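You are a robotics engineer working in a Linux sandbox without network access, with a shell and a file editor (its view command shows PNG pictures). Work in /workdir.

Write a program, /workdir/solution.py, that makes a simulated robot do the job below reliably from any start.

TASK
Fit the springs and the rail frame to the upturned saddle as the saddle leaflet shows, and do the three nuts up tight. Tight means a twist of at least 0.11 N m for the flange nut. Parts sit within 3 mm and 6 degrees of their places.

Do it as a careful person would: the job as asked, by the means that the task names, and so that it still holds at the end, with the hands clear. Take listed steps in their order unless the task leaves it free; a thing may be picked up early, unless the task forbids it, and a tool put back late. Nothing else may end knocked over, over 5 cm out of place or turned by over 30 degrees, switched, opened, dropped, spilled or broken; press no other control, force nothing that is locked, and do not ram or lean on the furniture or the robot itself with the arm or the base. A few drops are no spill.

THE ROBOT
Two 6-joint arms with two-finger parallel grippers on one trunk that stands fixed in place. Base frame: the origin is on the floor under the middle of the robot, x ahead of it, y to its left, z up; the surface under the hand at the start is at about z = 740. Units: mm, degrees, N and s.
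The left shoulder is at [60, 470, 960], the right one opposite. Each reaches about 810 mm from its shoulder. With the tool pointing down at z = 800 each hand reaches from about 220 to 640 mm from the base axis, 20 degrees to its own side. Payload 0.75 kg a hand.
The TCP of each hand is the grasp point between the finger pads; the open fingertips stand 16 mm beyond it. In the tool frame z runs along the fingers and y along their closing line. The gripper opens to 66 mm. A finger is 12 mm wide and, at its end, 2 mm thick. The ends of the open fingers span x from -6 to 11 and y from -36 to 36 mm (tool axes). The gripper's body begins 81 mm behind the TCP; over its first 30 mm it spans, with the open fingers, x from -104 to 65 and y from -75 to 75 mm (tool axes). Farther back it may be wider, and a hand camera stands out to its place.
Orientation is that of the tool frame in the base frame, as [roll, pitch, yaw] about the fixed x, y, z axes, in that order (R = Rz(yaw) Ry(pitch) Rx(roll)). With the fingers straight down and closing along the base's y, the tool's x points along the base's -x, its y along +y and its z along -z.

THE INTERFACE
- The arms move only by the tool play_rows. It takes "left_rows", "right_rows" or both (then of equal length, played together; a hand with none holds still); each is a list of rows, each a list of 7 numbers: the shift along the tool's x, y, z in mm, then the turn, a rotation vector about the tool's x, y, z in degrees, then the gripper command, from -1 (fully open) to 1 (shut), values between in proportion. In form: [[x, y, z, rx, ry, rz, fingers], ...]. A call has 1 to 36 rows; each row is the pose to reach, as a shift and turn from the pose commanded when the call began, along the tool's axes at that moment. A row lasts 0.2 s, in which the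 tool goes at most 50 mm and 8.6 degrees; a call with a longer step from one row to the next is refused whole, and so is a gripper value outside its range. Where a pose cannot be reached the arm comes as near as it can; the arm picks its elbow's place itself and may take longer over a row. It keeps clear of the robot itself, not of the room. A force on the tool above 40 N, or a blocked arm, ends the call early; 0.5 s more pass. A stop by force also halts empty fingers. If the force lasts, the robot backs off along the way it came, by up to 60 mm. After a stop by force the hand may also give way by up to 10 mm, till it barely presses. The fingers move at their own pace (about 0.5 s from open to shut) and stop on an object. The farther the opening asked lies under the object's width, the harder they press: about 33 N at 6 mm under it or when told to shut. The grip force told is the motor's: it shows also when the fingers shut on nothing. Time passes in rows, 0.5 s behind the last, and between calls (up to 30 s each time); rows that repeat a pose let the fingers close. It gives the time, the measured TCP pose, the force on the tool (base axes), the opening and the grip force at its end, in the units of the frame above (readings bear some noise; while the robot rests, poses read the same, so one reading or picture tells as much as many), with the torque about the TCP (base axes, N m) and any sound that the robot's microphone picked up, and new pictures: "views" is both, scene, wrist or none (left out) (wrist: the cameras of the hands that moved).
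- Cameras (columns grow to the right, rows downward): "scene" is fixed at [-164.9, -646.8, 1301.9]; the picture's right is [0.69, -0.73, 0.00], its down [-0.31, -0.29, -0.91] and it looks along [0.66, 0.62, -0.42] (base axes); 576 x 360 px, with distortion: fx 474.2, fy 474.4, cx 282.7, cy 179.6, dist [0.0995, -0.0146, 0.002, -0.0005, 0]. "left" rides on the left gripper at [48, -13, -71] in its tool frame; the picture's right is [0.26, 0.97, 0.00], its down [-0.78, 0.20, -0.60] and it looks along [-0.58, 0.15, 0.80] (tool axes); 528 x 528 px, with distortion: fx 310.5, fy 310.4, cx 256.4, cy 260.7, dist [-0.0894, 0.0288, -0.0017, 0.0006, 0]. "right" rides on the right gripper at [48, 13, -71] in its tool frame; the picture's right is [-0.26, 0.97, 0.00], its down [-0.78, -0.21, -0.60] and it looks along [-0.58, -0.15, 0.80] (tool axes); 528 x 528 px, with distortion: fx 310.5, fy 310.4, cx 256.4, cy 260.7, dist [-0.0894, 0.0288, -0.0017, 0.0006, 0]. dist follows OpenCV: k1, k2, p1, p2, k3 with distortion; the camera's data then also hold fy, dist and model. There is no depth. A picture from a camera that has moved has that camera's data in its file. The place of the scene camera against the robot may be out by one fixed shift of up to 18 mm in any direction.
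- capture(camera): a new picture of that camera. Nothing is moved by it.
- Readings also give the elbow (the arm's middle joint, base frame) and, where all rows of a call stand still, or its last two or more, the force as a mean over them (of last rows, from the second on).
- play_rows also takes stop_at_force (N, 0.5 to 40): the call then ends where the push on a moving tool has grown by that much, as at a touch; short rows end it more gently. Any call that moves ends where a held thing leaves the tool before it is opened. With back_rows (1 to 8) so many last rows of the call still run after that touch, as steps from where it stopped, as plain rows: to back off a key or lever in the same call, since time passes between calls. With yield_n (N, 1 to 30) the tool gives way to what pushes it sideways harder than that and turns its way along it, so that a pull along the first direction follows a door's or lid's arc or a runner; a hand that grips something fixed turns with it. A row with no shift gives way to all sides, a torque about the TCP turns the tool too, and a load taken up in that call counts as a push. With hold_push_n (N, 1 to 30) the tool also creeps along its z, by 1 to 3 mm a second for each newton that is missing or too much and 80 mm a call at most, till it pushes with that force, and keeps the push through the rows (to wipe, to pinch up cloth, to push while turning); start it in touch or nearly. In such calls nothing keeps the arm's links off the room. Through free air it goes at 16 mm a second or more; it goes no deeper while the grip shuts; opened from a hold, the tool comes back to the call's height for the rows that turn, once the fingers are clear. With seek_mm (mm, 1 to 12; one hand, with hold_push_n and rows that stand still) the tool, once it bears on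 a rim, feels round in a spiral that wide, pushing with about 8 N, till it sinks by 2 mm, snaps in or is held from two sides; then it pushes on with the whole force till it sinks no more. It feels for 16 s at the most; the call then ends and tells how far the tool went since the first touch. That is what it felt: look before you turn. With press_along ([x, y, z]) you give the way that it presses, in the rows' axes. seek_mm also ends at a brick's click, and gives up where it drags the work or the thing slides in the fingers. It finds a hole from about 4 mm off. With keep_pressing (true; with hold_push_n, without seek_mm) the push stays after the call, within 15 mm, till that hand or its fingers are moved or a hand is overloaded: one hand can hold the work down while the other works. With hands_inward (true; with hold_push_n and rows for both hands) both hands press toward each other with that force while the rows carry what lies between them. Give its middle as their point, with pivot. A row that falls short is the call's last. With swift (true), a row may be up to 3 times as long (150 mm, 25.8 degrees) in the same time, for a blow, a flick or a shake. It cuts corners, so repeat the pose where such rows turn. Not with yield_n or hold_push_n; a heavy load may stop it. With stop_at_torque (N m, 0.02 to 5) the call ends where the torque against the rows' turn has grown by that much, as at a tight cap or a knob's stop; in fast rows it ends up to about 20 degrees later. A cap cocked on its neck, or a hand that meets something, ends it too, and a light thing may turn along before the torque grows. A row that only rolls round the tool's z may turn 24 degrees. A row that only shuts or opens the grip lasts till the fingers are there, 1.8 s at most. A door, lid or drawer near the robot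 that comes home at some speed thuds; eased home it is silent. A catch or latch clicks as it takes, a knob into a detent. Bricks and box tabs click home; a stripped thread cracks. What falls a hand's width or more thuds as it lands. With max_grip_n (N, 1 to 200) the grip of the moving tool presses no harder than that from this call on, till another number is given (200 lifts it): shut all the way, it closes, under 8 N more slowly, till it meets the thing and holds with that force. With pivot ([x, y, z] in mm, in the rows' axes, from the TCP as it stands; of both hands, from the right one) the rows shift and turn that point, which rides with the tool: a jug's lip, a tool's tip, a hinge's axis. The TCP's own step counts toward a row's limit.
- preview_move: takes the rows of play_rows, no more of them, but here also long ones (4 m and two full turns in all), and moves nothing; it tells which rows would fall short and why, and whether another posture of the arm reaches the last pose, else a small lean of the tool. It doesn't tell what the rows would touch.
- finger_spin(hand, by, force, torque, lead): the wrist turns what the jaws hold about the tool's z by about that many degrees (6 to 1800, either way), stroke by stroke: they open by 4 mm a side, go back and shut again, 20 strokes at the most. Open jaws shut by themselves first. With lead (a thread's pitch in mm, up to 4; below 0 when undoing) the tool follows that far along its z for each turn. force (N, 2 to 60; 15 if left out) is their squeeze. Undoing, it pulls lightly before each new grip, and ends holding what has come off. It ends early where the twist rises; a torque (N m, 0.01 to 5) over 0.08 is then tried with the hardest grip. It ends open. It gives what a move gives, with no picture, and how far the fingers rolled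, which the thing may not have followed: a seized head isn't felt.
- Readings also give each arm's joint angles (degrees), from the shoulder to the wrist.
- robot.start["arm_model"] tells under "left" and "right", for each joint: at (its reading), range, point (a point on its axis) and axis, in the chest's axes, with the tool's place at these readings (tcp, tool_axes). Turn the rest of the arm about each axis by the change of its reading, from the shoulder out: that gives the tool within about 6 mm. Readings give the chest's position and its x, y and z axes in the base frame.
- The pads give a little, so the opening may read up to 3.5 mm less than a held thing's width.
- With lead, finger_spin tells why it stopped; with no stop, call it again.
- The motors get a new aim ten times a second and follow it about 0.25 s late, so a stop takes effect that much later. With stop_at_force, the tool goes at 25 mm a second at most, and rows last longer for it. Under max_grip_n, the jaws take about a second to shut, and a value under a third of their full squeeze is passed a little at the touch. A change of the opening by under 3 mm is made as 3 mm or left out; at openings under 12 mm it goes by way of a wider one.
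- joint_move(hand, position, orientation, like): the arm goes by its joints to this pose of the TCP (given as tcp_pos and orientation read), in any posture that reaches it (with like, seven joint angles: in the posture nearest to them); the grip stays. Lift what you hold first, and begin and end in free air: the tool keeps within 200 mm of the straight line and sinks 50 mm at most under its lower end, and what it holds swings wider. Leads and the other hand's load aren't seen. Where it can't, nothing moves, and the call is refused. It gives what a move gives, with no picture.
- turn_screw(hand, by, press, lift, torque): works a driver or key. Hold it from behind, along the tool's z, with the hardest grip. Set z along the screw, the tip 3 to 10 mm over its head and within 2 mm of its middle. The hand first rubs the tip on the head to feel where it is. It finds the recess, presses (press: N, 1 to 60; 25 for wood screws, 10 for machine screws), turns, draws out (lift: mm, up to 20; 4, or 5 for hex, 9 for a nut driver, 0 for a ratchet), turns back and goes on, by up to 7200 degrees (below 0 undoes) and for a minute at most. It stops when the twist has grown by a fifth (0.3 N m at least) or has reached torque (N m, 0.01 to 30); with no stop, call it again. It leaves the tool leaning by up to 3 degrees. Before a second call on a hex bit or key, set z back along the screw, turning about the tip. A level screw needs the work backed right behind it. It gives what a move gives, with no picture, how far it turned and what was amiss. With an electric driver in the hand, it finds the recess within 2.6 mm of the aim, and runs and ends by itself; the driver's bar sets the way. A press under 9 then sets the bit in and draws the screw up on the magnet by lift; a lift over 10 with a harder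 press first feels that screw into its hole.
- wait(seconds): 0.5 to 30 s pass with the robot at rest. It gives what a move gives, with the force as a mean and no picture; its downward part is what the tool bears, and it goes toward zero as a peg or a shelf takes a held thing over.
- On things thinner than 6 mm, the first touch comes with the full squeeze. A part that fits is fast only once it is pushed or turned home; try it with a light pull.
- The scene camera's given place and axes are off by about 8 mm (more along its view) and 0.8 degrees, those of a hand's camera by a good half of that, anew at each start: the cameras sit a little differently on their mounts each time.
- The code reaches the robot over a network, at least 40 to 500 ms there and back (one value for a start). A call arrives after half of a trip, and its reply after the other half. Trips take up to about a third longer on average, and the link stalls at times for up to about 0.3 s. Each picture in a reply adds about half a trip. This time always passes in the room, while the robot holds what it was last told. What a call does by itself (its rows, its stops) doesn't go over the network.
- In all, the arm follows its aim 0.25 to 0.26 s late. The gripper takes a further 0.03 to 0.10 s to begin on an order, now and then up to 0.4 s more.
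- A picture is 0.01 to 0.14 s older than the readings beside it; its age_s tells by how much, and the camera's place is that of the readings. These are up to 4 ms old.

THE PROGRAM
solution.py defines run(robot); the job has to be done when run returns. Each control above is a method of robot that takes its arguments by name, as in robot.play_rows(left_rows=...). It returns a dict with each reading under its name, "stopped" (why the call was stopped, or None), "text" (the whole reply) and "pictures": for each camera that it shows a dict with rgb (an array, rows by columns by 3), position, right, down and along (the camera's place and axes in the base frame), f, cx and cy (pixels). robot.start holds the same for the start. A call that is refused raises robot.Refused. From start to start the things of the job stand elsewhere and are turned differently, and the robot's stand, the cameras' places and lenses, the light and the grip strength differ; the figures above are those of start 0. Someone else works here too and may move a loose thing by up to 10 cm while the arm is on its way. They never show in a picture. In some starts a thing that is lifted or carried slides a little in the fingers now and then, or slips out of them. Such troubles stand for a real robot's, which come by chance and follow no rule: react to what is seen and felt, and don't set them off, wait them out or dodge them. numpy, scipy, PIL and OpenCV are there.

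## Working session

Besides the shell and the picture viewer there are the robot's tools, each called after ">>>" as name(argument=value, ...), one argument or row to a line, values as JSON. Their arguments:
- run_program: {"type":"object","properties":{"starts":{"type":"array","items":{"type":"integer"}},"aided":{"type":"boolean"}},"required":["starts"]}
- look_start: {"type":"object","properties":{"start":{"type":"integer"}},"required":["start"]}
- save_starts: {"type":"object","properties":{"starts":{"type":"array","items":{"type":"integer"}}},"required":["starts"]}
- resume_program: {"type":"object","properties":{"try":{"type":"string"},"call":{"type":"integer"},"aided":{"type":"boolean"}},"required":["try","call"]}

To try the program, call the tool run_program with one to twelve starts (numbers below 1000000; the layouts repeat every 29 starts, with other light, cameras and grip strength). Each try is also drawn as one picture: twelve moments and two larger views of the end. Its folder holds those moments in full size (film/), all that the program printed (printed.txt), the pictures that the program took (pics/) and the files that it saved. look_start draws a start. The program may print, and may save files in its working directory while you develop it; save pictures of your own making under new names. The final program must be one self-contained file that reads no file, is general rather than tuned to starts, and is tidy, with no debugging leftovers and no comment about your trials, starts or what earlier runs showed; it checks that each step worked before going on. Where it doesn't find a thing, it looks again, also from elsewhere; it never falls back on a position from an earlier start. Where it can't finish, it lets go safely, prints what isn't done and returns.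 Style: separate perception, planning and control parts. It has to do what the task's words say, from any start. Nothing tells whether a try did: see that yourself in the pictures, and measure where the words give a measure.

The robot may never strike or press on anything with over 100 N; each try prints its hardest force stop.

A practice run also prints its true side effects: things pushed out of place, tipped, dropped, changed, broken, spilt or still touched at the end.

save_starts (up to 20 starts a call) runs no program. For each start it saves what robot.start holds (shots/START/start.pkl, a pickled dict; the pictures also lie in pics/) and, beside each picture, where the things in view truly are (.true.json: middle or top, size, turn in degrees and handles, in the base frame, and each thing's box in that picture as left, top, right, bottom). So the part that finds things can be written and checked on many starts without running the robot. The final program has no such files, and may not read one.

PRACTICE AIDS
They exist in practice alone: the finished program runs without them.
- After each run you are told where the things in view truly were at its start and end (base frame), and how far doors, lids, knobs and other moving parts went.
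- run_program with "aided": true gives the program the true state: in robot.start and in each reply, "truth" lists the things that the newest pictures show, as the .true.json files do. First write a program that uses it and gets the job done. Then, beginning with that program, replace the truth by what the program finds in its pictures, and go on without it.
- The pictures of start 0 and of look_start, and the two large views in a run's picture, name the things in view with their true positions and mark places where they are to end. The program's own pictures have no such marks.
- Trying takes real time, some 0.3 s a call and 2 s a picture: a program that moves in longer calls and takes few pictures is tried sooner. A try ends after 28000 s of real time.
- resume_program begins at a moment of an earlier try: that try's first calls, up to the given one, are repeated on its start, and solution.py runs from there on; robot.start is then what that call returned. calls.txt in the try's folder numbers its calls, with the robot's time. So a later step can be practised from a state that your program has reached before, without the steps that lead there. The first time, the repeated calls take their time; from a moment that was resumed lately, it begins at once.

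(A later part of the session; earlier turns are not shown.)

```bash
cd /workdir && cat src/50_kinematics.py src/60_scene.py
```

```text
# ======================================================================================
# The arm as a linkage, and how far it truly is from where its motors read
# ======================================================================================


def spin(axis, angle):
    cos, sin = np.cos(np.radians(angle)), np.sin(np.radians(angle))
    a, b = (axis + 1) % 3, (axis + 2) % 3
    matrix = np.zeros(np.shape(angle) + (3, 3))
    matrix[..., axis, axis] = 1
    matrix[..., a, a], matrix[..., a, b], matrix[..., b, a], matrix[..., b, b] = cos, -sin, sin, cos
    return matrix


def read_pose(reply, side):
    angles = Rotation.from_euler("xyz", reply[side + "_orientation"], degrees=True)
    return pose(reply[side + "_tcp_pos"], angles.as_matrix())


class Linkage:
    """Joints: waist, shoulder, elbow, forearm roll, wrist pitch and tool roll; all zero is stretched out."""

    AXES, LISTED = (2, 1, 1, 0, 1, 0), [0, 1, 3, 4, 5, 6]
    TOOL = np.array([[0, 0, 1], [0, 1, 0], [-1, 0, 0]], float)

    def __init__(self, start, side):
        model = start["arm_model"][side]
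        chest = pose(start["chest position"], np.array(start["chest axes"], float).T)
        points, tcp = carry(chest, model["point"])[self.LISTED], carry(chest, model["tcp"])
        self.shoulder = points[1]
        upper, fore, hand = (length(a - b) for a, b in ((points[2], points[1]), (points[4], points[2]),
                                                        (tcp, points[4])))
        self.links = (0.0, upper, fore, 0.0, hand, 0.0)
        joints = self.solve(read_pose(start, side))
        axes = np.array(model["axis"], float)[self.LISTED] @ chest[:3, :3].T
        signs = np.sign(np.sum(axes * self.chain(joints)[2], 1))
        travel = np.array(model["range"], float)[self.LISTED] - np.array(model["at"])[self.LISTED, None]
        self.low, self.high = np.sort(joints[:, None] + signs[:, None] * travel, 1).T

    def chain(self, joints):
        """The tool's pose, and a point and the direction of each joint's axis."""
        rotation, place, points, axes = np.eye(3), self.shoulder, [], []
        for axis, angle, link in zip(self.AXES, joints, self.links):
            points.append(place)
            axes.append(rotation[:, axis])
            rotation = rotation @ spin(axis, angle)
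            place = place + link * rotation[:, 0]
        return pose(place, rotation @ self.TOOL), np.array(points), np.array(axes)

    def tool(self, joints):
        return self.chain(joints)[0]

    def solve(self, tools):
        """The joints for a pose or a stack of poses; beyond reach the elbow is straight."""
        _, upper, fore, _, hand, _ = self.links
        x, y, z = (tools[..., :3, 3] - hand * tools[..., :3, 2] - self.shoulder).T
        elbow = np.arccos(np.clip((x * x + y * y + z * z - upper ** 2 - fore ** 2) / (2 * upper * fore), -1, 1))
        lift = np.arctan2(z, np.hypot(x, y)) + np.arctan2(fore * np.sin(elbow), upper + fore * np.cos(elbow))
        waist, shoulder, elbow = np.degrees([np.arctan2(y, x), -lift, elbow])
        rest = spin(1, -shoulder - elbow) @ spin(2, -waist) @ tools[..., :3, :3] @ self.TOOL.T
        wrist = np.degrees([np.arctan2(rest[..., 1, 0], -rest[..., 2, 0]), np.arccos(np.clip(rest[..., 0, 0], -1, 1)),
                            np.arctan2(rest[..., 0, 1], rest[..., 0, 2])])
        return np.array([waist, shoulder, elbow, *wrist]).T


class ArmErrors:
    """A Kalman filter from motor readings to the camera's true pose on the board.

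    Its states: each joint's fixed offset, each joint's wandering offset, a twist of the arm's base
    and a twist of the camera's mount.
    """

    OFFSET, WANDER, BASE, MOUNT = (slice(6 * k, 6 * k + 6) for k in range(4))
    OFFSET_SIGMA = np.array([1.5, 1.0, 1.0, 3.0, 2.5, 3.0])
    WANDER_SIGMA = np.array([0.12, 0.15, 0.2, 0.3, 0.3, 0.3])
    BASE_SIGMA = np.array([15.0, 15.0, 3.0, 0.1, 0.1, 2.0])
    MOUNT_SIGMA = np.array([3.0, 3.0, 3.0, 0.4, 0.4, 0.4])
    PICTURE_SIGMA = np.array([0.05, 0.05, 0.05, 0.02, 0.02, 0.02])

    def __init__(self, linkage, mount, base):
        self.linkage, self.mount, self.base = linkage, mount, base
        self.offset, self.wander = np.zeros(6), np.zeros(6)
        self.covariance = np.diag(np.r_[self.OFFSET_SIGMA, self.WANDER_SIGMA, self.BASE_SIGMA, self.MOUNT_SIGMA] ** 2)

    def camera(self, joints):
        return self.base @ self.linkage.tool(joints + self.offset + self.wander) @ self.mount

    def joints_for(self, camera):
        return self.linkage.solve(inverse(self.base) @ camera @ inverse(self.mount)) - self.offset - self.wander

    def moved(self, change):
        """A move makes the wandering offsets less sure; what they were is kept for the short run."""
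        way = length(change[:3]) + 0.3 * length(change[3:])
        kept = np.exp(-way / 60 - 0.02 - 0.04 * np.minimum(np.abs(change) / 0.3, 1))
        self.wander = self.wander * kept
        fade = np.ones(24)
        fade[self.WANDER] = kept
        self.covariance *= np.outer(fade, fade)
        self.covariance[self.WANDER, self.WANDER] += np.diag((1 - kept ** 2) * self.WANDER_SIGMA ** 2)

    def doubting_base(self, shift, angle):
        """A copy that allows for a board that has been pushed."""
        errors = copy.copy(self)
        errors.covariance = self.covariance.copy()
        errors.covariance[self.BASE, self.BASE] += np.diag([shift, shift, 0, 0, 0, angle]) ** 2
        return errors

    def _slopes(self, joints):
        tool, points, axes = self.linkage.chain(joints + self.offset + self.wander)
        tool, points, axes = self.base @ tool, carry(self.base, points), axes @ self.base[:3, :3].T
        eye = carry(tool, self.mount[:3, 3])
        by_joint = np.c_[np.radians(np.cross(axes, eye - points)), axes].T
        by_base = np.eye(6)
        by_base[:3, 3:] = np.radians(np.cross(np.eye(3), eye)).T
        return np.c_[by_joint, by_joint, by_base, np.kron(np.eye(2), tool[:3, :3])]

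    def spread(self, joints):
        slopes = self._slopes(joints)
        return np.linalg.cholesky(slopes @ self.covariance @ slopes.T + np.diag(self.PICTURE_SIGMA ** 2))

    def learn(self, joints, fit):
        prior = (fit.spread @ fit.spread.T)[:6, :6]
        gain = self.covariance @ self._slopes(joints).T @ np.linalg.inv(prior)
        step = gain @ (fit.spread @ fit.steps)[:6]
        self.covariance = self.covariance - gain @ (prior - fit.covariance[:6, :6]) @ gain.T
        self.offset, self.wander = self.offset + step[self.OFFSET], self.wander + step[self.WANDER]
        self.base = nudged(np.eye(4), step[self.BASE]) @ self.base
        self.mount = nudged(self.mount, step[self.MOUNT])
        rest = twist_between(self.camera(joints), fit.pose)
        self.base = shifted(self.base, rest[:3])


# ======================================================================================
# Perception: finding the saddle and the parts, and keeping track of them
# ======================================================================================

Sighting = namedtuple("Sighting", "pose share count")


def evidence_layer(picture, name, gap=7):
    """From 0 to 1, how much each pixel looks like grey metal, brass, or coils up to `gap` pixels apart."""
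    if (name, gap) not in picture.evidence:
        if name == "brass":
            layer = (picture.warm - picture.wood - 0.08) / 0.2
        elif name == "grey":
            layer = (picture.wood - picture.warm - 0.06) / 0.14
        else:
            warmth, pattern = picture.coil_layers(gap)
            busy = np.clip((cv2.blur(pattern, (5, 5)) - 0.08) / 0.12, 0, 1)
            grey = np.clip((picture.wood - warmth - 0.06) / 0.14, 0, 1)
            layer = grey * (busy if name == "coil" else 1 - 0.6 * busy)
        picture.evidence[name, gap] = np.clip(layer, 0, 1).astype(np.float32)
    return picture.evidence[name, gap]


class Map:
    """What some pictures show over a rectangle of the board's plane, level by level."""

    CELL, LEVEL, MARGIN = 2.0, 3.0, 56

    def __init__(self, pictures, low, high):
        self.pictures, self.low, self.levels = pictures, np.asarray(low, float), {}
        self.shape = np.ceil(np.subtract(high, low) / self.CELL).astype(int)
        cells = np.stack(np.meshgrid(*(np.arange(-self.MARGIN, n + self.MARGIN) for n in self.shape), indexing="ij"), -1)
        self.grid = self.low + self.CELL * cells

    def level(self, name, z):
        key = name, round(z / self.LEVEL)
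        if key not in self.levels:
            points = np.dstack([self.grid, np.full(self.grid.shape[:2], key[1] * self.LEVEL)])
            total, weight = np.zeros((2, *points.shape[:2]), np.float32)
            for picture in self.pictures:
                pixels = picture.project(points)
                nearness = picture.shows(pixels) * (200 / np.linalg.norm(points - picture.eye, axis=-1)) ** 2
                total += nearness * picture.sample(evidence_layer(picture, name), pixels)
                weight += nearness
            self.levels[key] = total / np.maximum(weight, 1e-6), (weight > 0).astype(np.float32)
        return self.levels[key]

    def _mean(self, name, probes):
        total, seen = np.zeros((2, *self.shape), np.float32)
        for x, y, z in probes:
            i, j = np.clip(np.rint(np.array([x, y]) / self.CELL).astype(int) + self.MARGIN, 0, 2 * self.MARGIN)
            values, shown = self.level(name, z)
            total += values[i:i + self.shape[0], j:j + self.shape[1]]
            seen += shown[i:i + self.shape[0], j:j + self.shape[1]]
        return total / np.maximum(seen, 0.75 * len(probes))

    def peaks(self, name, inside, outside, attitudes, count, apart):
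        """The best poses, with their scores, among the attitudes shifted anywhere in the rectangle."""
        scores = np.array([self._mean(name, carry(attitude, inside)) - self._mean(name, carry(attitude, outside))
                           for attitude in attitudes])
        which, best = scores.argmax(0), scores.max(0)
        places = self.grid[self.MARGIN:-self.MARGIN, self.MARGIN:-self.MARGIN]
        found = []
        for _ in range(count):
            cell = np.unravel_index(best.argmax(), best.shape)
            found.append((float(best[cell]), shifted(attitudes[which[cell]], np.r_[places[cell], 0])))
            best[np.linalg.norm(places - places[cell], axis=-1) < apart] = -1
        return found


def saddle_guesses(picture):
    """Poses of the saddle that would explain a picture whose own pose is as the motors read it."""
    plate = Prism(PLATE, 0, 0, IRON)
    grid = np.array([(x, y, PLATE_TOP) for x in range(-72, 73, 12) for y in range(62, 110, 9)], float)
    core = np.all([plate.covers(grid + shift) for shift in circle(6) * 4], 0)
    nose = [(x, y, PLATE_TOP) for x in (-11, 11) for y in (-104, -92, -79)]
    leather = [(x, y, PLATE_TOP) for x, y in mirrored([(0, 57), (20, 51), (40, 45), (60, 40), (0, 30), (0, 0), (0, -30),
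                                                       (0, -60), (30, 120), (60, 115), (85, 98), (96, 70), (25, -90)])]
    picture.wood = float(np.median(picture.warm[picture.free]))
    seen = Map([picture], picture.eye[:2] - (120, 380), picture.eye[:2] + (380, 380))
    attitudes = [flat_pose(0, 0, TABLE_Z + BOARD_THICKNESS, yaw) for yaw in np.arange(-30, 31, 3)]
    return seen.peaks("grey", np.r_[grid[core], nose], np.array(leather), attitudes, 6, 14)


class Scene:
    """What is known of the board, the saddle and the parts."""

    LOW, HIGH = -BOARD_HALF - (75, 60), BOARD_HALF + (45, 60)
    SLIDES = np.eye(6)[:, [0, 1, 5]]
    BARE_WOOD = np.array([(x, y, 0) for x in range(-140, 141, 14) for y in range(-360, 361, 14)
                          if abs(y) > 140 or abs(x + 25) > 65 + 0.5 * max(y + 20, 0)], float)

    def __init__(self):
        self.board, self.saddle = board_body(), saddle_body()
        self.loose, self.fitted = [], []
        self.shunned = []       # pairs of an arm and a pose of its tool at which a move has failed
        self.surroundings, self.saddle_doubt = surroundings(), np.diag([0.5, 0.5, 0.2]) ** 2

    def bodies(self, but=None):
        return [body for body in [self.board, self.saddle] + self.loose + self.fitted if body is not but]

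    def obstacles(self, but=None):
        """Balls (x, y, z, radius) that cover everything standing on the table."""
        return np.concatenate([self.surroundings] + [np.c_[body.surface()] for body in self.bodies(but)])

    def in_saddle(self, points):
        return self.saddle.solids[0].outer.covers(carry(inverse(self.saddle.pose), points))

    def judge_wood(self, picture, otherwise):
        pixels = picture.project(self.BARE_WOOD)
        pixels = pixels[picture.shows(pixels)]
        picture.wood = float(np.median(picture.sample(picture.warm, pixels[None]))) if len(pixels) > 25 else otherwise

    def locate_camera(self, picture, spread, held=lambda camera: []):
        """Fits the camera's pose and, with it, where the saddle has slid to between its pegs."""
        def sight(camera, saddle):
            picture.pose = camera
            riding = [self.saddle.at(saddle)] + [part.at(saddle @ part.place) for part in self.fitted if part.sharp]
            lying = [body for body in [self.board] + self.loose if body.sharp]
            edges = clear_edges(picture, riding + lying, [body for body in self.bodies() if not body.sharp] + held(camera))
            return [(edges, np.c_[-edges.slopes(picture.eye),
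                                  edges.slopes(saddle[:3, 3]) * (edges.owners < len(riding))[:, None]])]

        start = picture.pose
        fit = Fit(sight, [start, self.saddle.pose], block_diag(spread, self.SLIDES @ np.linalg.cholesky(self.saddle_doubt)))
        picture.pose = start
        return fit

    def follow_saddle(self, fit):
        self.saddle.pose = fit.poses[1]
        for part in self.fitted:
            part.pose = self.saddle.pose @ part.place
        self.saddle_doubt = self.SLIDES.T @ fit.covariance[6:, 6:] @ self.SLIDES + np.diag([0.15, 0.15, 0.06]) ** 2

    def add_fitted(self, part, place):
        """A nut keeps the yaw that it was seen to have."""
        yaw = bearing((inverse(self.saddle.pose) @ part.pose)[:3, 0]) if part.kind is NUT else 0.0
        part.place = place @ flat_pose(0, 0, 0, yaw)
        part.pose = self.saddle.pose @ part.place
        self.fitted.append(part)

    def saddle_touched(self):
        self.saddle_doubt = self.saddle_doubt + np.diag([1.2, 1.2, 0.6]) ** 2

    def refit(self, part, pictures, shift=2.0, rise=1.0, tilt=1.0, yaw=4.0):
        """The part's pose from pictures, near where it is thought to be."""
        spread = np.diag([shift, shift, rise, tilt, tilt, yaw if part.kind.period else 0.0])
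        if part.lying:
            spread[5, 5] = yaw
        middle = carry(part.pose, (0, 0, part.kind.height / 2)) - part.pose[:3, 3]
        spread[:3] += np.radians(np.cross(middle, spread[3:].T)).T
        return fit_body(part, pictures, self.bodies(but=part), spread)

    def pin_down(self, part, pictures, doubt):
        """As refit, but a part that rests in one of the usual ways is put just so: a picture tells depth poorly."""
        if part.lying and not part.sharp:
            return find_lying_spring(part, pictures)
        best = free = self.refit(part, pictures, doubt, doubt / 2, doubt / 2 + 0.5, doubt)
        shift, best_share = 1.5 if part.sharp else 3.0, 0.0
        spread = self.SLIDES * (shift, shift, 3.0 if part.kind.period else 0.0)
        for where in resting_poses(Part(part.kind, free.pose), pictures[0].eye):
            rise, tilt = abs(where[2, 3] - free.pose[2, 3]), angle_between(where[:3, 2], free.pose[:3, 2])
            needed = 0.6 if not part.sharp else 0.8 if rise < 4 and tilt < 7 else 0.92
            if rise < 15 and tilt < (17 if part.sharp else 28):
                fit = fit_body(part.at(where), pictures, self.bodies(but=part), spread)
                if fit.share > max(best_share, needed * free.share):
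                    best, best_share = fit, fit.share
        return best

    def find_on_saddle(self, part, picture):
        """The pose of a part near where it ought to be on the saddle; None if the picture does not show it there."""
        kind = part.kind
        if kind is LOWER_CUP:
            return part.pose if shows_rings(part, picture, self.saddle) else None
        fit = self.refit(part, [picture], 1.5, 3.0, 3.0, 20.0 if kind is NUT else 1.0)
        pixels = picture.project(carry(fit.pose, kind.inside))
        pixels = pixels[picture.shows(pixels)]
        filling = picture.sample(evidence_layer(picture, kind.evidence), pixels[None]).mean() if len(pixels) > 4 else 0.0
        return fit.pose if (fit.share + filling) / 2 > 1.2 * kind.least_share else None

    def discover(self, kinds, pictures, low, high, wanted):
        """Adds to the loose parts up to `wanted` of these look-alike kinds that the pictures show in a rectangle."""
        kind, seen, found = kinds[0], Map(pictures, low, high), []
        for attitudes in resting_attitudes(kind):
            peaks = seen.peaks(kind.evidence, kind.inside, kind.outside, attitudes, wanted + 6, kind.radius / 2 + 8)
            guesses = [(score, Part(kind, where)) for score, where in peaks if score > kind.least_score]
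            for score, part in [guess for guess in guesses if not self.overlaps(guess[1])][:wanted + 1]:
                views = best_views(part, pictures)
                if views and kind is LOWER_CUP and not shows_spigot(part, views):
                    part = Part(UPPER_CUP, part.pose)
                if views and part.kind in kinds:
                    if not part.lying:
                        part.pose = self.refit(part, views, 4.0, 4.0, 5.0, 20.0 if kind is NUT else 5.0).pose
                    fit = self.pin_down(part, views, 3.0)
                    part.pose = fit.pose
                    if fit.count >= 25 and fit.share > part.kind.least_share:
                        found.append((fit.share + 0.5 * score - 0.5 * part.lying, part))
        added = []
        for _, part in sorted(found, key=lambda entry: -entry[0]):
            if len(added) < wanted and not self.overlaps(part):
                added.append(part)
                self.loose.append(part)
        return added

    def overlaps(self, part):
        """Whether something known stands where the part would be."""
        core = carry(part.pose, part.kind.inside)
        studs = carry(self.saddle.pose, STUD_TIPS)
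        plate = carry(self.saddle.pose, [(x, y, 0) for x in range(-72, 73, 12) for y in (66, 80, 94)])
        posts = np.array([solid.centre for solid in self.board.solids if isinstance(solid, Disc)])
        if part.kind is not FRAME and np.linalg.norm((np.r_[studs, plate, posts] - core.mean(0))[:, :2], axis=1).min() < 11:
            return True
        for other in self.loose + self.fitted:
            gaps = np.linalg.norm((core[:, None] - carry(other.pose, other.kind.inside))[..., :2], axis=2).min(1)
            middle = length((core.mean(0) - carry(other.pose, other.kind.inside).mean(0))[:2])
            if np.mean(gaps < 6) > 0.5 or (other.kind.period == 0 and middle < other.kind.radius):
                return True
        return False


def shows_spigot(cup, pictures):
    """Whether a cup has the ring of a spigot on its upper side; the other side is quite plain."""
    spokes = circle(32)[:, None] * np.arange(8.5, 18.1, 0.5)[:, None] + 7 * Z_AXIS
    marks = [0.0]
    for picture in pictures:
        pixels = picture.project(carry(cup.pose, spokes))
        values = cv2.blur(np.log(picture.sample(picture.bright, pixels)), (1, 3))[picture.shows(pixels).all(1)]
        plain = np.linspace(values[:, :3].mean(1), values[:, -3:].mean(1), values.shape[1]).T
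        marks += list(np.abs(values - plain).max(1))
    return np.median(marks) > 0.055


def find_lying_spring(spring, pictures):
    """A spring on its side mirrors the table at its flanks, so it is found by the band of lights along its back."""
    kind = spring.kind
    middle, axis = carry(spring.pose, kind.height / 2 * Z_AXIS), unit(spring.pose[:3, 2] * (1, 1, 0))
    grid = np.array(list(itertools.product(np.linspace(-1, 1, 31), np.linspace(-1, 1, 15))))
    band, share, count = np.all(np.abs(grid) < (0.75, 0.45), 1), 0.0, 0
    layers = [evidence_layer(picture, "coil", int(np.clip(2100 / length(picture.eye - middle), 7, 21))) for picture in pictures]
    for _ in range(5):
        middle[2] = floor_height(middle) + kind.radius
        offsets = grid * (kind.height / 2 + 6, kind.radius + 3) @ np.array([axis, np.cross(Z_AXIS, axis)])
        shown, weights = np.zeros((2, len(grid)))
        for picture, layer in zip(pictures, layers):
            pixels = picture.project(middle + offsets + 0.3 * kind.radius * Z_AXIS)
            shown += picture.shows(pixels)
            weights += picture.shows(pixels) * picture.sample(layer, pixels[None])[0]
        weights /= np.maximum(shown, 1)
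        share, count = 0.6 * weights[band].sum() / max(np.count_nonzero(shown[band]), 1), np.count_nonzero(shown)
        if np.mean(shown[band] > 0) < 0.97 or share < 0.1:
            break
        middle += np.average(offsets, 0, weights)
        longest = np.linalg.eigh(np.cov(offsets.T, aweights=weights))[1][:, -1]
        axis = longest * np.sign(longest @ axis)
    rotation = turn(swing(spring.pose[:3, 2], axis)) @ spring.pose[:3, :3]
    return Sighting(pose(middle - axis * kind.height / 2, rotation), share, count)


def shows_rings(cup, picture, saddle):
    """Whether the faint rims of a lower cup stand out on the plate, which is of the same iron."""
    contrasts = []
    for radius, z in ((21.0, 3.0), (12.8, 9.0)):
        spokes = carry(cup.pose, circle(48)[:, None] * (radius + np.linspace(-3.75, 3.75, 31))[:, None] + z * Z_AXIS)
        pixels, sights = picture.project(spokes), spokes[:, 15] - picture.eye
        hidden = [struck < np.linalg.norm(sights, axis=1) - 12 for _, struck in saddle.strikes(picture.eye, unit(sights))]
        clear = picture.shows(pixels).all(1) & ~np.any(hidden, 0)
        values = np.log(picture.sample(picture.bright, pixels))
        slopes = np.abs(cv2.blur(values[:, 2:] - values[:, :-2], (1, 3)))[clear]
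        contrasts.append(np.median(slopes[:, 10:19].max(1) / (np.median(slopes, 1) + 0.002)) if clear.sum() > 10 else 0.0)
    return np.mean(contrasts) > max(1.7, 330 / length(picture.eye - cup.pose[:3, 3]))


def sits(where, place):
    """Whether a part is at its place, as far as a picture can tell."""
    miss = twist_between(where, place)
    return length(miss[:2]) < 3.5 and abs(miss[2]) < 3.5 and angle_between(where[:3, 2], place[:3, 2]) < 6


def resting_poses(part, eye):
    """Poses of rest that look like the part's own from the eye: square on a support, or leaning off the board's edge."""
    kind = part.kind
    mark = kind.height * (0.5 if part.sharp else 1.0) * Z_AXIS      # the point of it that is seen best
    sight, upright = carry(part.pose, mark) - eye, turn(swing(part.pose[:3, 2], Z_AXIS)) @ part.pose[:3, :3]

    def on_sight(rotation, z):
        lever = rotation @ mark
        return pose(eye + sight * (z + lever[2] - eye[2]) / sight[2] - lever, rotation)

    def overhang(where):
        return np.r_[where[:2, 3] - np.clip(where[:2, 3], -BOARD_HALF, BOARD_HALF), 0]

    for z in {z for _, _, z in SEATS.get(kind, ())} | (set() if kind is FRAME else {0.0, -BOARD_THICKNESS}):
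        where = on_sight(upright, z)
        if support_height(kind, where[:3, 3]) == z and (z >= 0 or length(overhang(where)) > kind.radius - 3):
            yield where
    if kind is LARGE_SPRING:
        away = unit(overhang(on_sight(upright, -6)))
        where = on_sight(turn(LEAN * np.cross(Z_AXIS, away)) @ upright, kind.radius * np.sin(np.radians(LEAN)) - BOARD_THICKNESS)
        if 5 < length(overhang(where)) < kind.radius + 3:
            yield where


def resting_attitudes(kind):
    """Groups of poses, over the origin, in which a part of that kind may lie."""
    if kind is FRAME:
        return [[flat_pose(0, 0, 0, yaw) @ FRAME_LYING for yaw in range(0, 360, 3)], [pose((0, 0, FRAME_ON_POSTS[2, 3]))]]
    if kind.evidence == "coil":
        on_side = pose((-kind.height / 2, 0, kind.radius - 3), turn(90 * Y_AXIS))
        return [[pose((0, 0, z)) for z in (0, -BOARD_THICKNESS)], [flat_pose(0, 0, 0, yaw) @ on_side for yaw in range(0, 180, 15)]]
    yaws = range(0, 180, 4) if kind is BRACE else [0]
    return [[flat_pose(0, 0, z, yaw) for yaw in yaws for z in (0, 7)]]


def best_views(part, pictures, count=3):
    """The pictures that show the most of a part, and largest."""
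    points = carry(part.pose, part.kind.inside)
    shares = [np.mean(picture.shows(picture.project(points))) for picture in pictures]
    worth = [share ** 2 / length(picture.eye - points.mean(0)) for share, picture in zip(shares, pictures)]
    return [pictures[k] for k in np.argsort(worth)[::-1][:count] if shares[k] > 0.45]
```

```bash
cd /workdir && cat src/70_planning.py
```

```text
# ======================================================================================
# Planning: where the tool goes
# ======================================================================================

DOWN = np.diag([-1.0, 1.0, -1.0])
LEAST_ELBOW = 24.0


def tool_at(tip, yaw, pitch=0.0):
    """The tool with its fingertips at a point, pointing down and by `pitch` toward `yaw`."""
    rotation = spin(2, yaw) @ spin(1, -pitch) @ DOWN
    return pose(tip - rotation @ FINGERTIP, rotation)


def raised(poses, height):
    return pose((0, 0, height)) @ poses


def excess(values, scale):
    return (np.maximum(values, 0) / scale) ** 2


def strain(arm, tools):
    """How awkward a pose, or each of a stack of poses, is for an arm: 0 is easy, infinite out of reach."""
    joints = arm.joints_for(tools)
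    room = np.minimum(joints - arm.linkage.low, arm.linkage.high - joints)
    _, _, elbow, forearm, wrist, roll = joints.T
    on_base = inverse(arm.errors.base) @ tools
    corners = on_base[..., :3, :3] @ arm.hand.corners.T + on_base[..., :3, 3:]
    off_stand = np.maximum(corners[..., 0, :] - STAND_FRONT, corners[..., 2, :] - STAND_TOP).min(-1)
    reachable = (elbow > LEAST_ELBOW) & (wrist > 14) & (room.min(-1) > 4) & (np.abs(forearm) < 110) & (off_stand > 10)
    cost = excess(45 - elbow, 20) + excess(40 - wrist, 15) + excess(30 - room[..., 5], 25) + (roll / 150) ** 2
    return np.where(reachable, cost + excess(28 - off_stand, 10), np.inf)


def outward(arm, point):
    return bearing(np.subtract(point, arm.shoulder))


def viewpoint(arm, point, distance, turn_by=0.0):
    """A pose from which the hand's camera sees the point well clear of the fingers."""
    def option(pitch):
        rotation = tool_at(np.zeros(3), outward(arm, point) + turn_by, pitch)[:3, :3]
        tool = pose(point - rotation @ (arm.mount[:3, 3] * (1, 0, 1) + distance * unit((-0.36, 0, 0.93))), rotation)
        return strain(arm, tool) + ((pitch + 5) / 20) ** 2, tool

    cost, tool = min((option(pitch) for pitch in range(-10, 46, 5)), key=lambda entry: entry[0])
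    return tool if np.isfinite(cost) else None


def straight_path(arm, start, end):
    """Joint angles along a straight line of the fingertips. The wrist turns the way its joints allow."""
    first, last = arm.joints_for(start), arm.joints_for(end)
    tips = carry(start, FINGERTIP), carry(end, FINGERTIP)
    count = 2 + int(max(length(tips[1] - tips[0]) / 8, np.abs(last - first).max() / 2))
    twist = twist_between(start, end)
    path = []
    for share in np.linspace(0, 1, count):
        blend = first + share * (last - first)
        near = length(twist[3:]) < 20 and abs(last[5] - first[5]) < 90
        rotation = turn(share * twist[3:]) @ start[:3, :3] if near else arm.tool_for(blend)[:3, :3]
        joints = arm.joints_for(pose(tips[0] + share * (tips[1] - tips[0]) - rotation @ FINGERTIP, rotation))
        usable = np.abs(joints - blend)[3:].max() < 45 and joints[2] > 12 and abs(joints[5]) < 174
        if not usable:
            return [first + share * (last - first) for share in np.linspace(0, 1, count)]
        path.append(joints)
    return path


def paced(linkage, path, step, swing_step):
    """The path cut into rows of at most so many mm and degrees, with a soft start and end."""
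    tools = [linkage.tool(joints) for joints in path]
    twists = np.array([twist_between(a, b) for a, b in zip(tools, tools[1:])])
    costs = np.maximum(np.linalg.norm(twists[:, :3], axis=1) / step, np.linalg.norm(twists[:, 3:], axis=1) / swing_step)
    marks = np.r_[0, np.cumsum(costs + 1e-9)]
    speeds = next(speeds for speeds in (np.minimum(np.minimum(0.45 * np.arange(1, n + 1), 0.3 * np.arange(n, 0, -1)), 1)
                                        for n in itertools.count(1)) if speeds.sum() >= marks[-1])
    stops = np.cumsum(speeds) / speeds.sum() * marks[-1]
    return np.array([np.interp(stops, marks, column) for column in np.transpose(path)]).T


# ======================================================================================
# Planning: grips, room for the hand, and ways over the obstacles
# ======================================================================================

TIP_HALF_WIDTH = 5.5


def finger_points(corners, opening):
    return np.concatenate([(corners + shift) * mirror for mirror, shift in finger_frames(opening)])


def clearance(hand, tool, openings, balls, between=np.False_):
    """The least gap from the hand to the balls. The fingers ignore those under them or marked as `between`."""
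    local = carry(inverse(tool), balls[:, :3])
    gaps = [hull.distance(local) - balls[:, 3] for hull in hand.hulls]
    lowest = carry(tool, finger_points(FINGER_CORNERS[0], openings[0]))[:, 2].min()
    outer = (balls[:, 2] + balls[:, 3] > lowest - 0.8) & ~between
    for opening in openings:
        folded = np.c_[local[outer, 0], np.abs(local[outer, 1]) - opening / 2, local[outer, 2]]
        gaps += [hull.distance(folded) - balls[outer, 3] for hull in FINGER_HULLS]
    return float(np.concatenate(gaps + [[100.0]]).min())


def floor_gaps(tools, opening):
    """How high the fingers and the hand's body are over the board or the table, for each of a stack of poses."""
    def gaps(points):
        points = points @ tools[:, :3, :3].transpose(0, 2, 1) + tools[:, None, :3, 3]
        return (points[..., 2] - floor_height(points)).min(1)

    return gaps(finger_points(FINGER_CORNERS[0], opening)), gaps(np.r_[HANDS["left"].corners, HANDS["right"].corners])


def pinch(point, yaw, pitch):
    """The tool with the lowest corner of its fingertips level with a point between them."""
    return tool_at(point + TIP_HALF_WIDTH * abs(np.sin(np.radians(pitch))) * Z_AXIS, yaw, pitch)


class Grips:
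    """The ways to take a kind of part, as tool poses in its frame.

    spots: where it may be pinched, each with a cost. Grips of one family hold the part alike; `flats` are
    the yaws at which the fingers can close on it; leaning fingers reach `past` the spot.
    """

    def __init__(self, kind, width, spots, yaws=range(0, 360, 15), pitches=range(0, 41, 5), flats=None, own=None, past=0):
        self.width, tools, costs, families, usable = width, [], [], [], []
        for (index, (point, cost)), yaw, pitch in itertools.product(enumerate(spots), yaws, pitches):
            tool = pinch(point, yaw, pitch) @ pose(past * abs(np.sin(np.radians(pitch))) * Z_AXIS)
            if own is None or min(clearance(hand, tool, (width, width + Berth.SLACK), own) for hand in HANDS.values()) > 1:
                tools.append(tool)
                costs.append(cost + min((pitch / 25) ** 2, 3.0))
                families.append((index, pitch, yaw % kind.period if kind.period > 60 else 0))
                usable.append(flats is None or yaw in flats)
        self.tools, self.costs, self.usable = np.array(tools), np.array(costs), np.array(usable)
        self.family = np.unique(families, axis=0, return_inverse=True)[1].ravel()

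    def best_of_families(self, costs):
        best = np.full((self.family.max() + 1, len(costs)), np.inf)
        np.minimum.at(best, self.family, costs.T)
        return best.T


class Berth:
    """A pose at which a part is taken or left, going straight up or down by `rise`.

    costs: of each grip for each arm; taking, leaving: the least of each family for each arm.
    """

    SLACK = 12.0        # how much wider than the part the fingers are

    def __init__(self, arms, part, where, rise=40.0):
        self.arms, self.part, self.where, self.grips = arms, part, where, GRIPS[part.kind]
        self.tools, self.examined = where @ self.grips.tools, False
        fingers, body = floor_gaps(self.tools, self.grips.width + self.SLACK)
        low = np.where((body > 4) & (fingers > -1), excess(14 - body, 5), np.inf)
        self._set_costs(np.array([strain(arm, self.tools) + strain(arm, raised(self.tools, rise)) for arm in arms])
                        + low + self.grips.costs / 2)

    def _set_costs(self, costs):
        self.costs, self.taking_costs = costs, np.where(self.grips.usable, costs, np.inf)
        self.leaving, self.taking = (self.grips.best_of_families(each) for each in (costs, self.taking_costs))

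    def examine(self, scene):
        """Counts the want of room for the hand, and failures of like grips, into the costs."""
        kind, width, balls = self.part.kind, self.grips.width, scene.obstacles(but=self.part)
        apart = np.linalg.norm(balls[:, :2] - self.where[:2, 3], axis=1)
        near = (apart < 230) & (balls[:, 2] + balls[:, 3] > self.where[2, 3] - 25)
        beneath = apart[near] < (kind.radius + 3 if kind.period <= 60 and self.where[2, 2] > 0.7 else 0)
        balls, crowding = balls[near], np.full(self.costs.shape, np.inf)
        for which, index in np.argwhere(self.costs < min(self.costs.min() + 8, 15)):
            hand, tool = self.arms[which].hand, self.tools[index]
            gap = min(clearance(hand, raised(tool, z), (width, width + self.SLACK), balls, beneath) for z in (0, 14))
            failures = sum(arm is self.arms[which] and length(twist_between(tool, failed) / (40, 40, 40, 22, 22, 22)) < 1
                           for arm, failed in scene.shunned)
            crowding[which, index] = excess(12 - gap, 5) + excess(2 - gap, 1) + 2 * failures if gap > -1.5 else np.inf
        self._set_costs(self.costs + crowding)
        self.examined = True
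        return self

    def grip(self, costs, family):
        return self.grips.tools[np.argmin(np.where(self.grips.family == family, costs, np.inf))]


def on_axis(*levels):
    return [(z * Z_AXIS, cost) for z, cost in levels]


SPRING_PITCHES = [*range(-40, 66, 5), 80, 90]
GRIPS = {
    LOWER_CUP: Grips(LOWER_CUP, 42, on_axis((-3.5, 0), (0.4, 2))),
    UPPER_CUP: Grips(UPPER_CUP, 42, on_axis((2, 0))),
    LARGE_SPRING: Grips(LARGE_SPRING, 39, on_axis((34, 0), (44, 1)), pitches=SPRING_PITCHES, past=5),
    NOSE_SPRING: Grips(NOSE_SPRING, 23.5, on_axis((20, 0), (31, 1)), range(0, 360, 10), SPRING_PITCHES, past=5),
    BRACE: Grips(BRACE, 16, on_axis((-3.5, 0), (0.4, 2)), (0, 180), range(-20, 46, 5)),
    NUT: Grips(NUT, NUT_FLATS, on_axis((3.5, 0)), pitches=range(0, 31, 5), flats=range(30, 360, 60)),
    FRAME: Grips(FRAME, 28.8, [(TUBE * (1, 1, 0) + z * Z_AXIS, cost) for z, cost in ((6, 0), (14.5, 0.5))],
                 range(0, 360, 10), range(-15, 41, 5), own=np.c_[Body(FRAME.solids[:-1], np.eye(4)).surface()])}


class Move:
    """The best way for one arm to carry a part from one berth to another."""

    def __init__(self, source, target):
        totals = source.taking + target.leaving
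        which, self.family = np.unravel_index(np.argmin(totals), totals.shape)
        self.arm, self.source, self.target = source.arms[which], source, target
        self.grip = source.grip(source.taking_costs[which], self.family)
        self.goal = self.goal_at(target)

    def goal_at(self, berth):
        """The part's pose at a berth; a round part may be turned to suit the arm."""
        return berth.where @ berth.grip(berth.costs[berth.arms.index(self.arm)], self.family) @ inverse(self.grip)


def rests(scene, arms, part, count=120):
    """Berths on free parts of the board where a part can be set down."""
    kind, skyline = part.kind, Skyline(scene.obstacles(but=part), 8.0)
    yaws = range(0, kind.period, 20) if kind.period > 60 else [0]
    groups = [[flat_pose(0, 0, 0, yaw) @ (FRAME_LYING if kind is FRAME else np.eye(4)) for yaw in yaws]]
    if part.lying and not part.sharp:
        on_side = pose((-kind.height / 2, 0, kind.radius), turn(90 * Y_AXIS))
        groups.append([flat_pose(0, 0, 0, yaw) @ on_side for yaw in range(0, 360, 30)])
    outline = part.at(np.eye(4)).surface()[0][::3]

    def free(where):
        points = carry(where, outline)
        return (np.all(np.abs(points[:, :2]) < BOARD_HALF - 4) and skyline.shortfall(points * (1, 1, 0)) <= 8.0
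                and not scene.in_saddle(points).any())

    berths = []
    for attitudes in groups:
        poses = [shifted(attitude, (x, y, 0)) for attitude in attitudes
                 for x in range(-132, 133, 12) for y in range(-340, 341, 17)]
        shuffled = (poses[index] for index in np.random.default_rng(0).permutation(len(poses)))
        berths += [Berth(arms, part, where) for where in itertools.islice(filter(free, shuffled), count)]
    return berths


def cheapest_route(scene, layers):
    """The cost and the berths of the cheapest route through one berth of each layer."""
    for _ in range(25):
        costs, routes = np.zeros(len(layers[-1])), [[berth] for berth in layers[-1]]
        for here, there in reversed(list(zip(layers, layers[1:]))):
            onward = np.array([berth.leaving.ravel() for berth in there]) + costs[:, None]
            totals = np.array([berth.taking.ravel() for berth in here]) + onward.min(0)
            nexts = onward.argmin(0)[totals.argmin(1)]
            costs, routes = totals.min(1), [[berth] + routes[index] for berth, index in zip(here, nexts)]
        route = routes[costs.argmin()]
        if np.isinf(costs.min()) or all(berth.examined for berth in route):
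            return costs.min(), route
        for berth in {berth for berth in route if not berth.examined}:
            berth.examine(scene)
    return cheapest_route(scene, [[berth for berth in layer if berth.examined] for layer in layers])


def plan_move(scene, arms, parts, where, rise):
    """The first move that brings one of the parts toward a pose, and whether it gets there; None if none does."""
    detour, best_cost, best = 4.0, np.inf, None
    ends = [([Berth(arms, part, start).examine(scene) for start in part.like_poses()],
             [Berth(arms, part, where, rise).examine(scene)]) for part in parts]
    for stops in range(3):
        for sources, targets in ends:
            if best_cost > detour * stops + 1.5:
                between = [rests(scene, arms, sources[0].part)] * stops if stops else []
                cost, route = cheapest_route(scene, [sources, *between, targets]) if all(between) else (np.inf, None)
                if cost + detour * stops < best_cost:
                    best_cost, best = cost + detour * stops, (Move(*route[:2]), stops == 0)
    return best


class Strokes:
    """The best way to turn a nut: an arm whose hand leans by `pitch` and swings clockwise from `first` to `last`."""

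    DEPTH, SPARE, OPENING = 4.0, 12, 27.0       # the fingertips over the nut's foot; spare yaw at both ends

    def __init__(self, scene, arms, nut):
        self.cost, balls = np.inf, scene.obstacles(but=nut)
        foot = nut.pose[:3, 3] - (NUT_SEATS - NUT_SLIDES) * Z_AXIS
        beneath = np.linalg.norm(balls[:, :2] - foot[:2], axis=1) < 15
        for arm, pitch in itertools.product(arms, range(0, 40, 3)):
            yaws = outward(arm, foot) + np.arange(168, -169, -6)
            tools = np.array([pinch(foot + self.DEPTH * Z_AXIS, yaw, pitch) for yaw in yaws])
            costs = np.maximum(strain(arm, tools), strain(arm, raised(tools, 20)))
            for index in np.flatnonzero(np.isfinite(costs)):
                costs[index] += excess(6 - clearance(arm.hand, tools[index], (self.OPENING,), balls, beneath), 2)
            for sweep in (60, 120, 180, 240, 300):
                windows = np.lib.stride_tricks.sliding_window_view(costs, (sweep + 2 * self.SPARE) // 6 + 1).max(1)
                cost = windows.min() + 240 / sweep + (pitch / 20) ** 2 + pitch * sweep / 1500
                if cost < self.cost:
                    self.cost, self.arm, self.pitch = cost, arm, pitch
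                    self.first = yaws[windows.argmin()] - self.SPARE
                    self.last = self.first - sweep


class Skyline:
    """The height of whatever stands within a margin of each place."""

    CELL, LOW, SHAPE = 4.0, np.array([-420.0, -720.0]), (220, 360)

    def __init__(self, balls, margin, least=0.0):
        heights = np.full(self.SHAPE, least, np.float32)
        np.maximum.at(heights, self._cells(balls), balls[:, 2] + balls[:, 3])
        size = 2 * int((margin + 6) / self.CELL) + 1
        self.heights = cv2.dilate(heights, cv2.getStructuringElement(cv2.MORPH_ELLIPSE, (size, size))) + margin

    def _cells(self, points):
        return tuple(np.clip(np.rint((points[:, :2] - self.LOW) / self.CELL).astype(int), 0, np.array(self.SHAPE) - 1).T)

    def shortfall(self, points):
        return float((self.heights[self._cells(points)] - points[:, 2]).max())


def hand_points(hand, opening):
    """Points all over the lower side of the hand."""
    def edges(corners):
        return np.concatenate([along(a, b, 14) for a, b in itertools.combinations(corners, 2)] + [corners])

    return np.concatenate([finger_points(edges(corners), opening) for corners in FINGER_CORNERS]
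                          + [edges(corners) for corners in hand.pieces])


def way_over(arm, end, balls, margin):
    """Joint angles from where the arm is to a pose, arching over the obstacles with what it holds."""
    points = hand_points(arm.hand, arm.opening)
    if arm.held:
        points = np.r_[points, arm.held.at(arm.hold).surface()[0]]
    tools = np.array([arm.tool_for(joints) for joints in straight_path(arm, arm.tool, end)])
    skyline = Skyline(balls, margin, LARGE_SPRING.height - 5)
    heights = np.array([tool[2, 3] + max(skyline.shortfall(carry(tool, points)), 0) for tool in tools])
    heights = np.minimum(np.maximum.accumulate(heights), np.maximum.accumulate(heights[::-1])[::-1])
    run = np.r_[0, np.cumsum(np.linalg.norm(np.diff(tools[:, :2, 3], axis=0), axis=1))]
    heights = np.maximum(heights, (heights - 1.5 * np.abs(run[:, None] - run)).max(1))
    tools = [within_reach(arm, raised(tool, height - tool[2, 3])) for tool, height in zip(tools, heights)]
    return [arm.joints, *(arm.joints_for(tool) for tool in tools), arm.joints_for(end)]


def within_reach(arm, tool):
    """The pose, leaned outward about the fingertips as far as the arm needs to reach it."""
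    tip = carry(tool, FINGERTIP)
    axis = np.cross(unit((tip - arm.shoulder) * (1, 1, 0)), Z_AXIS)
    leaned = (turned_about(tool, tip, angle * axis) for angle in range(0, 40))
    return next((option for option in leaned if arm.joints_for(option)[2] > LEAST_ELBOW - 4), tool)
```

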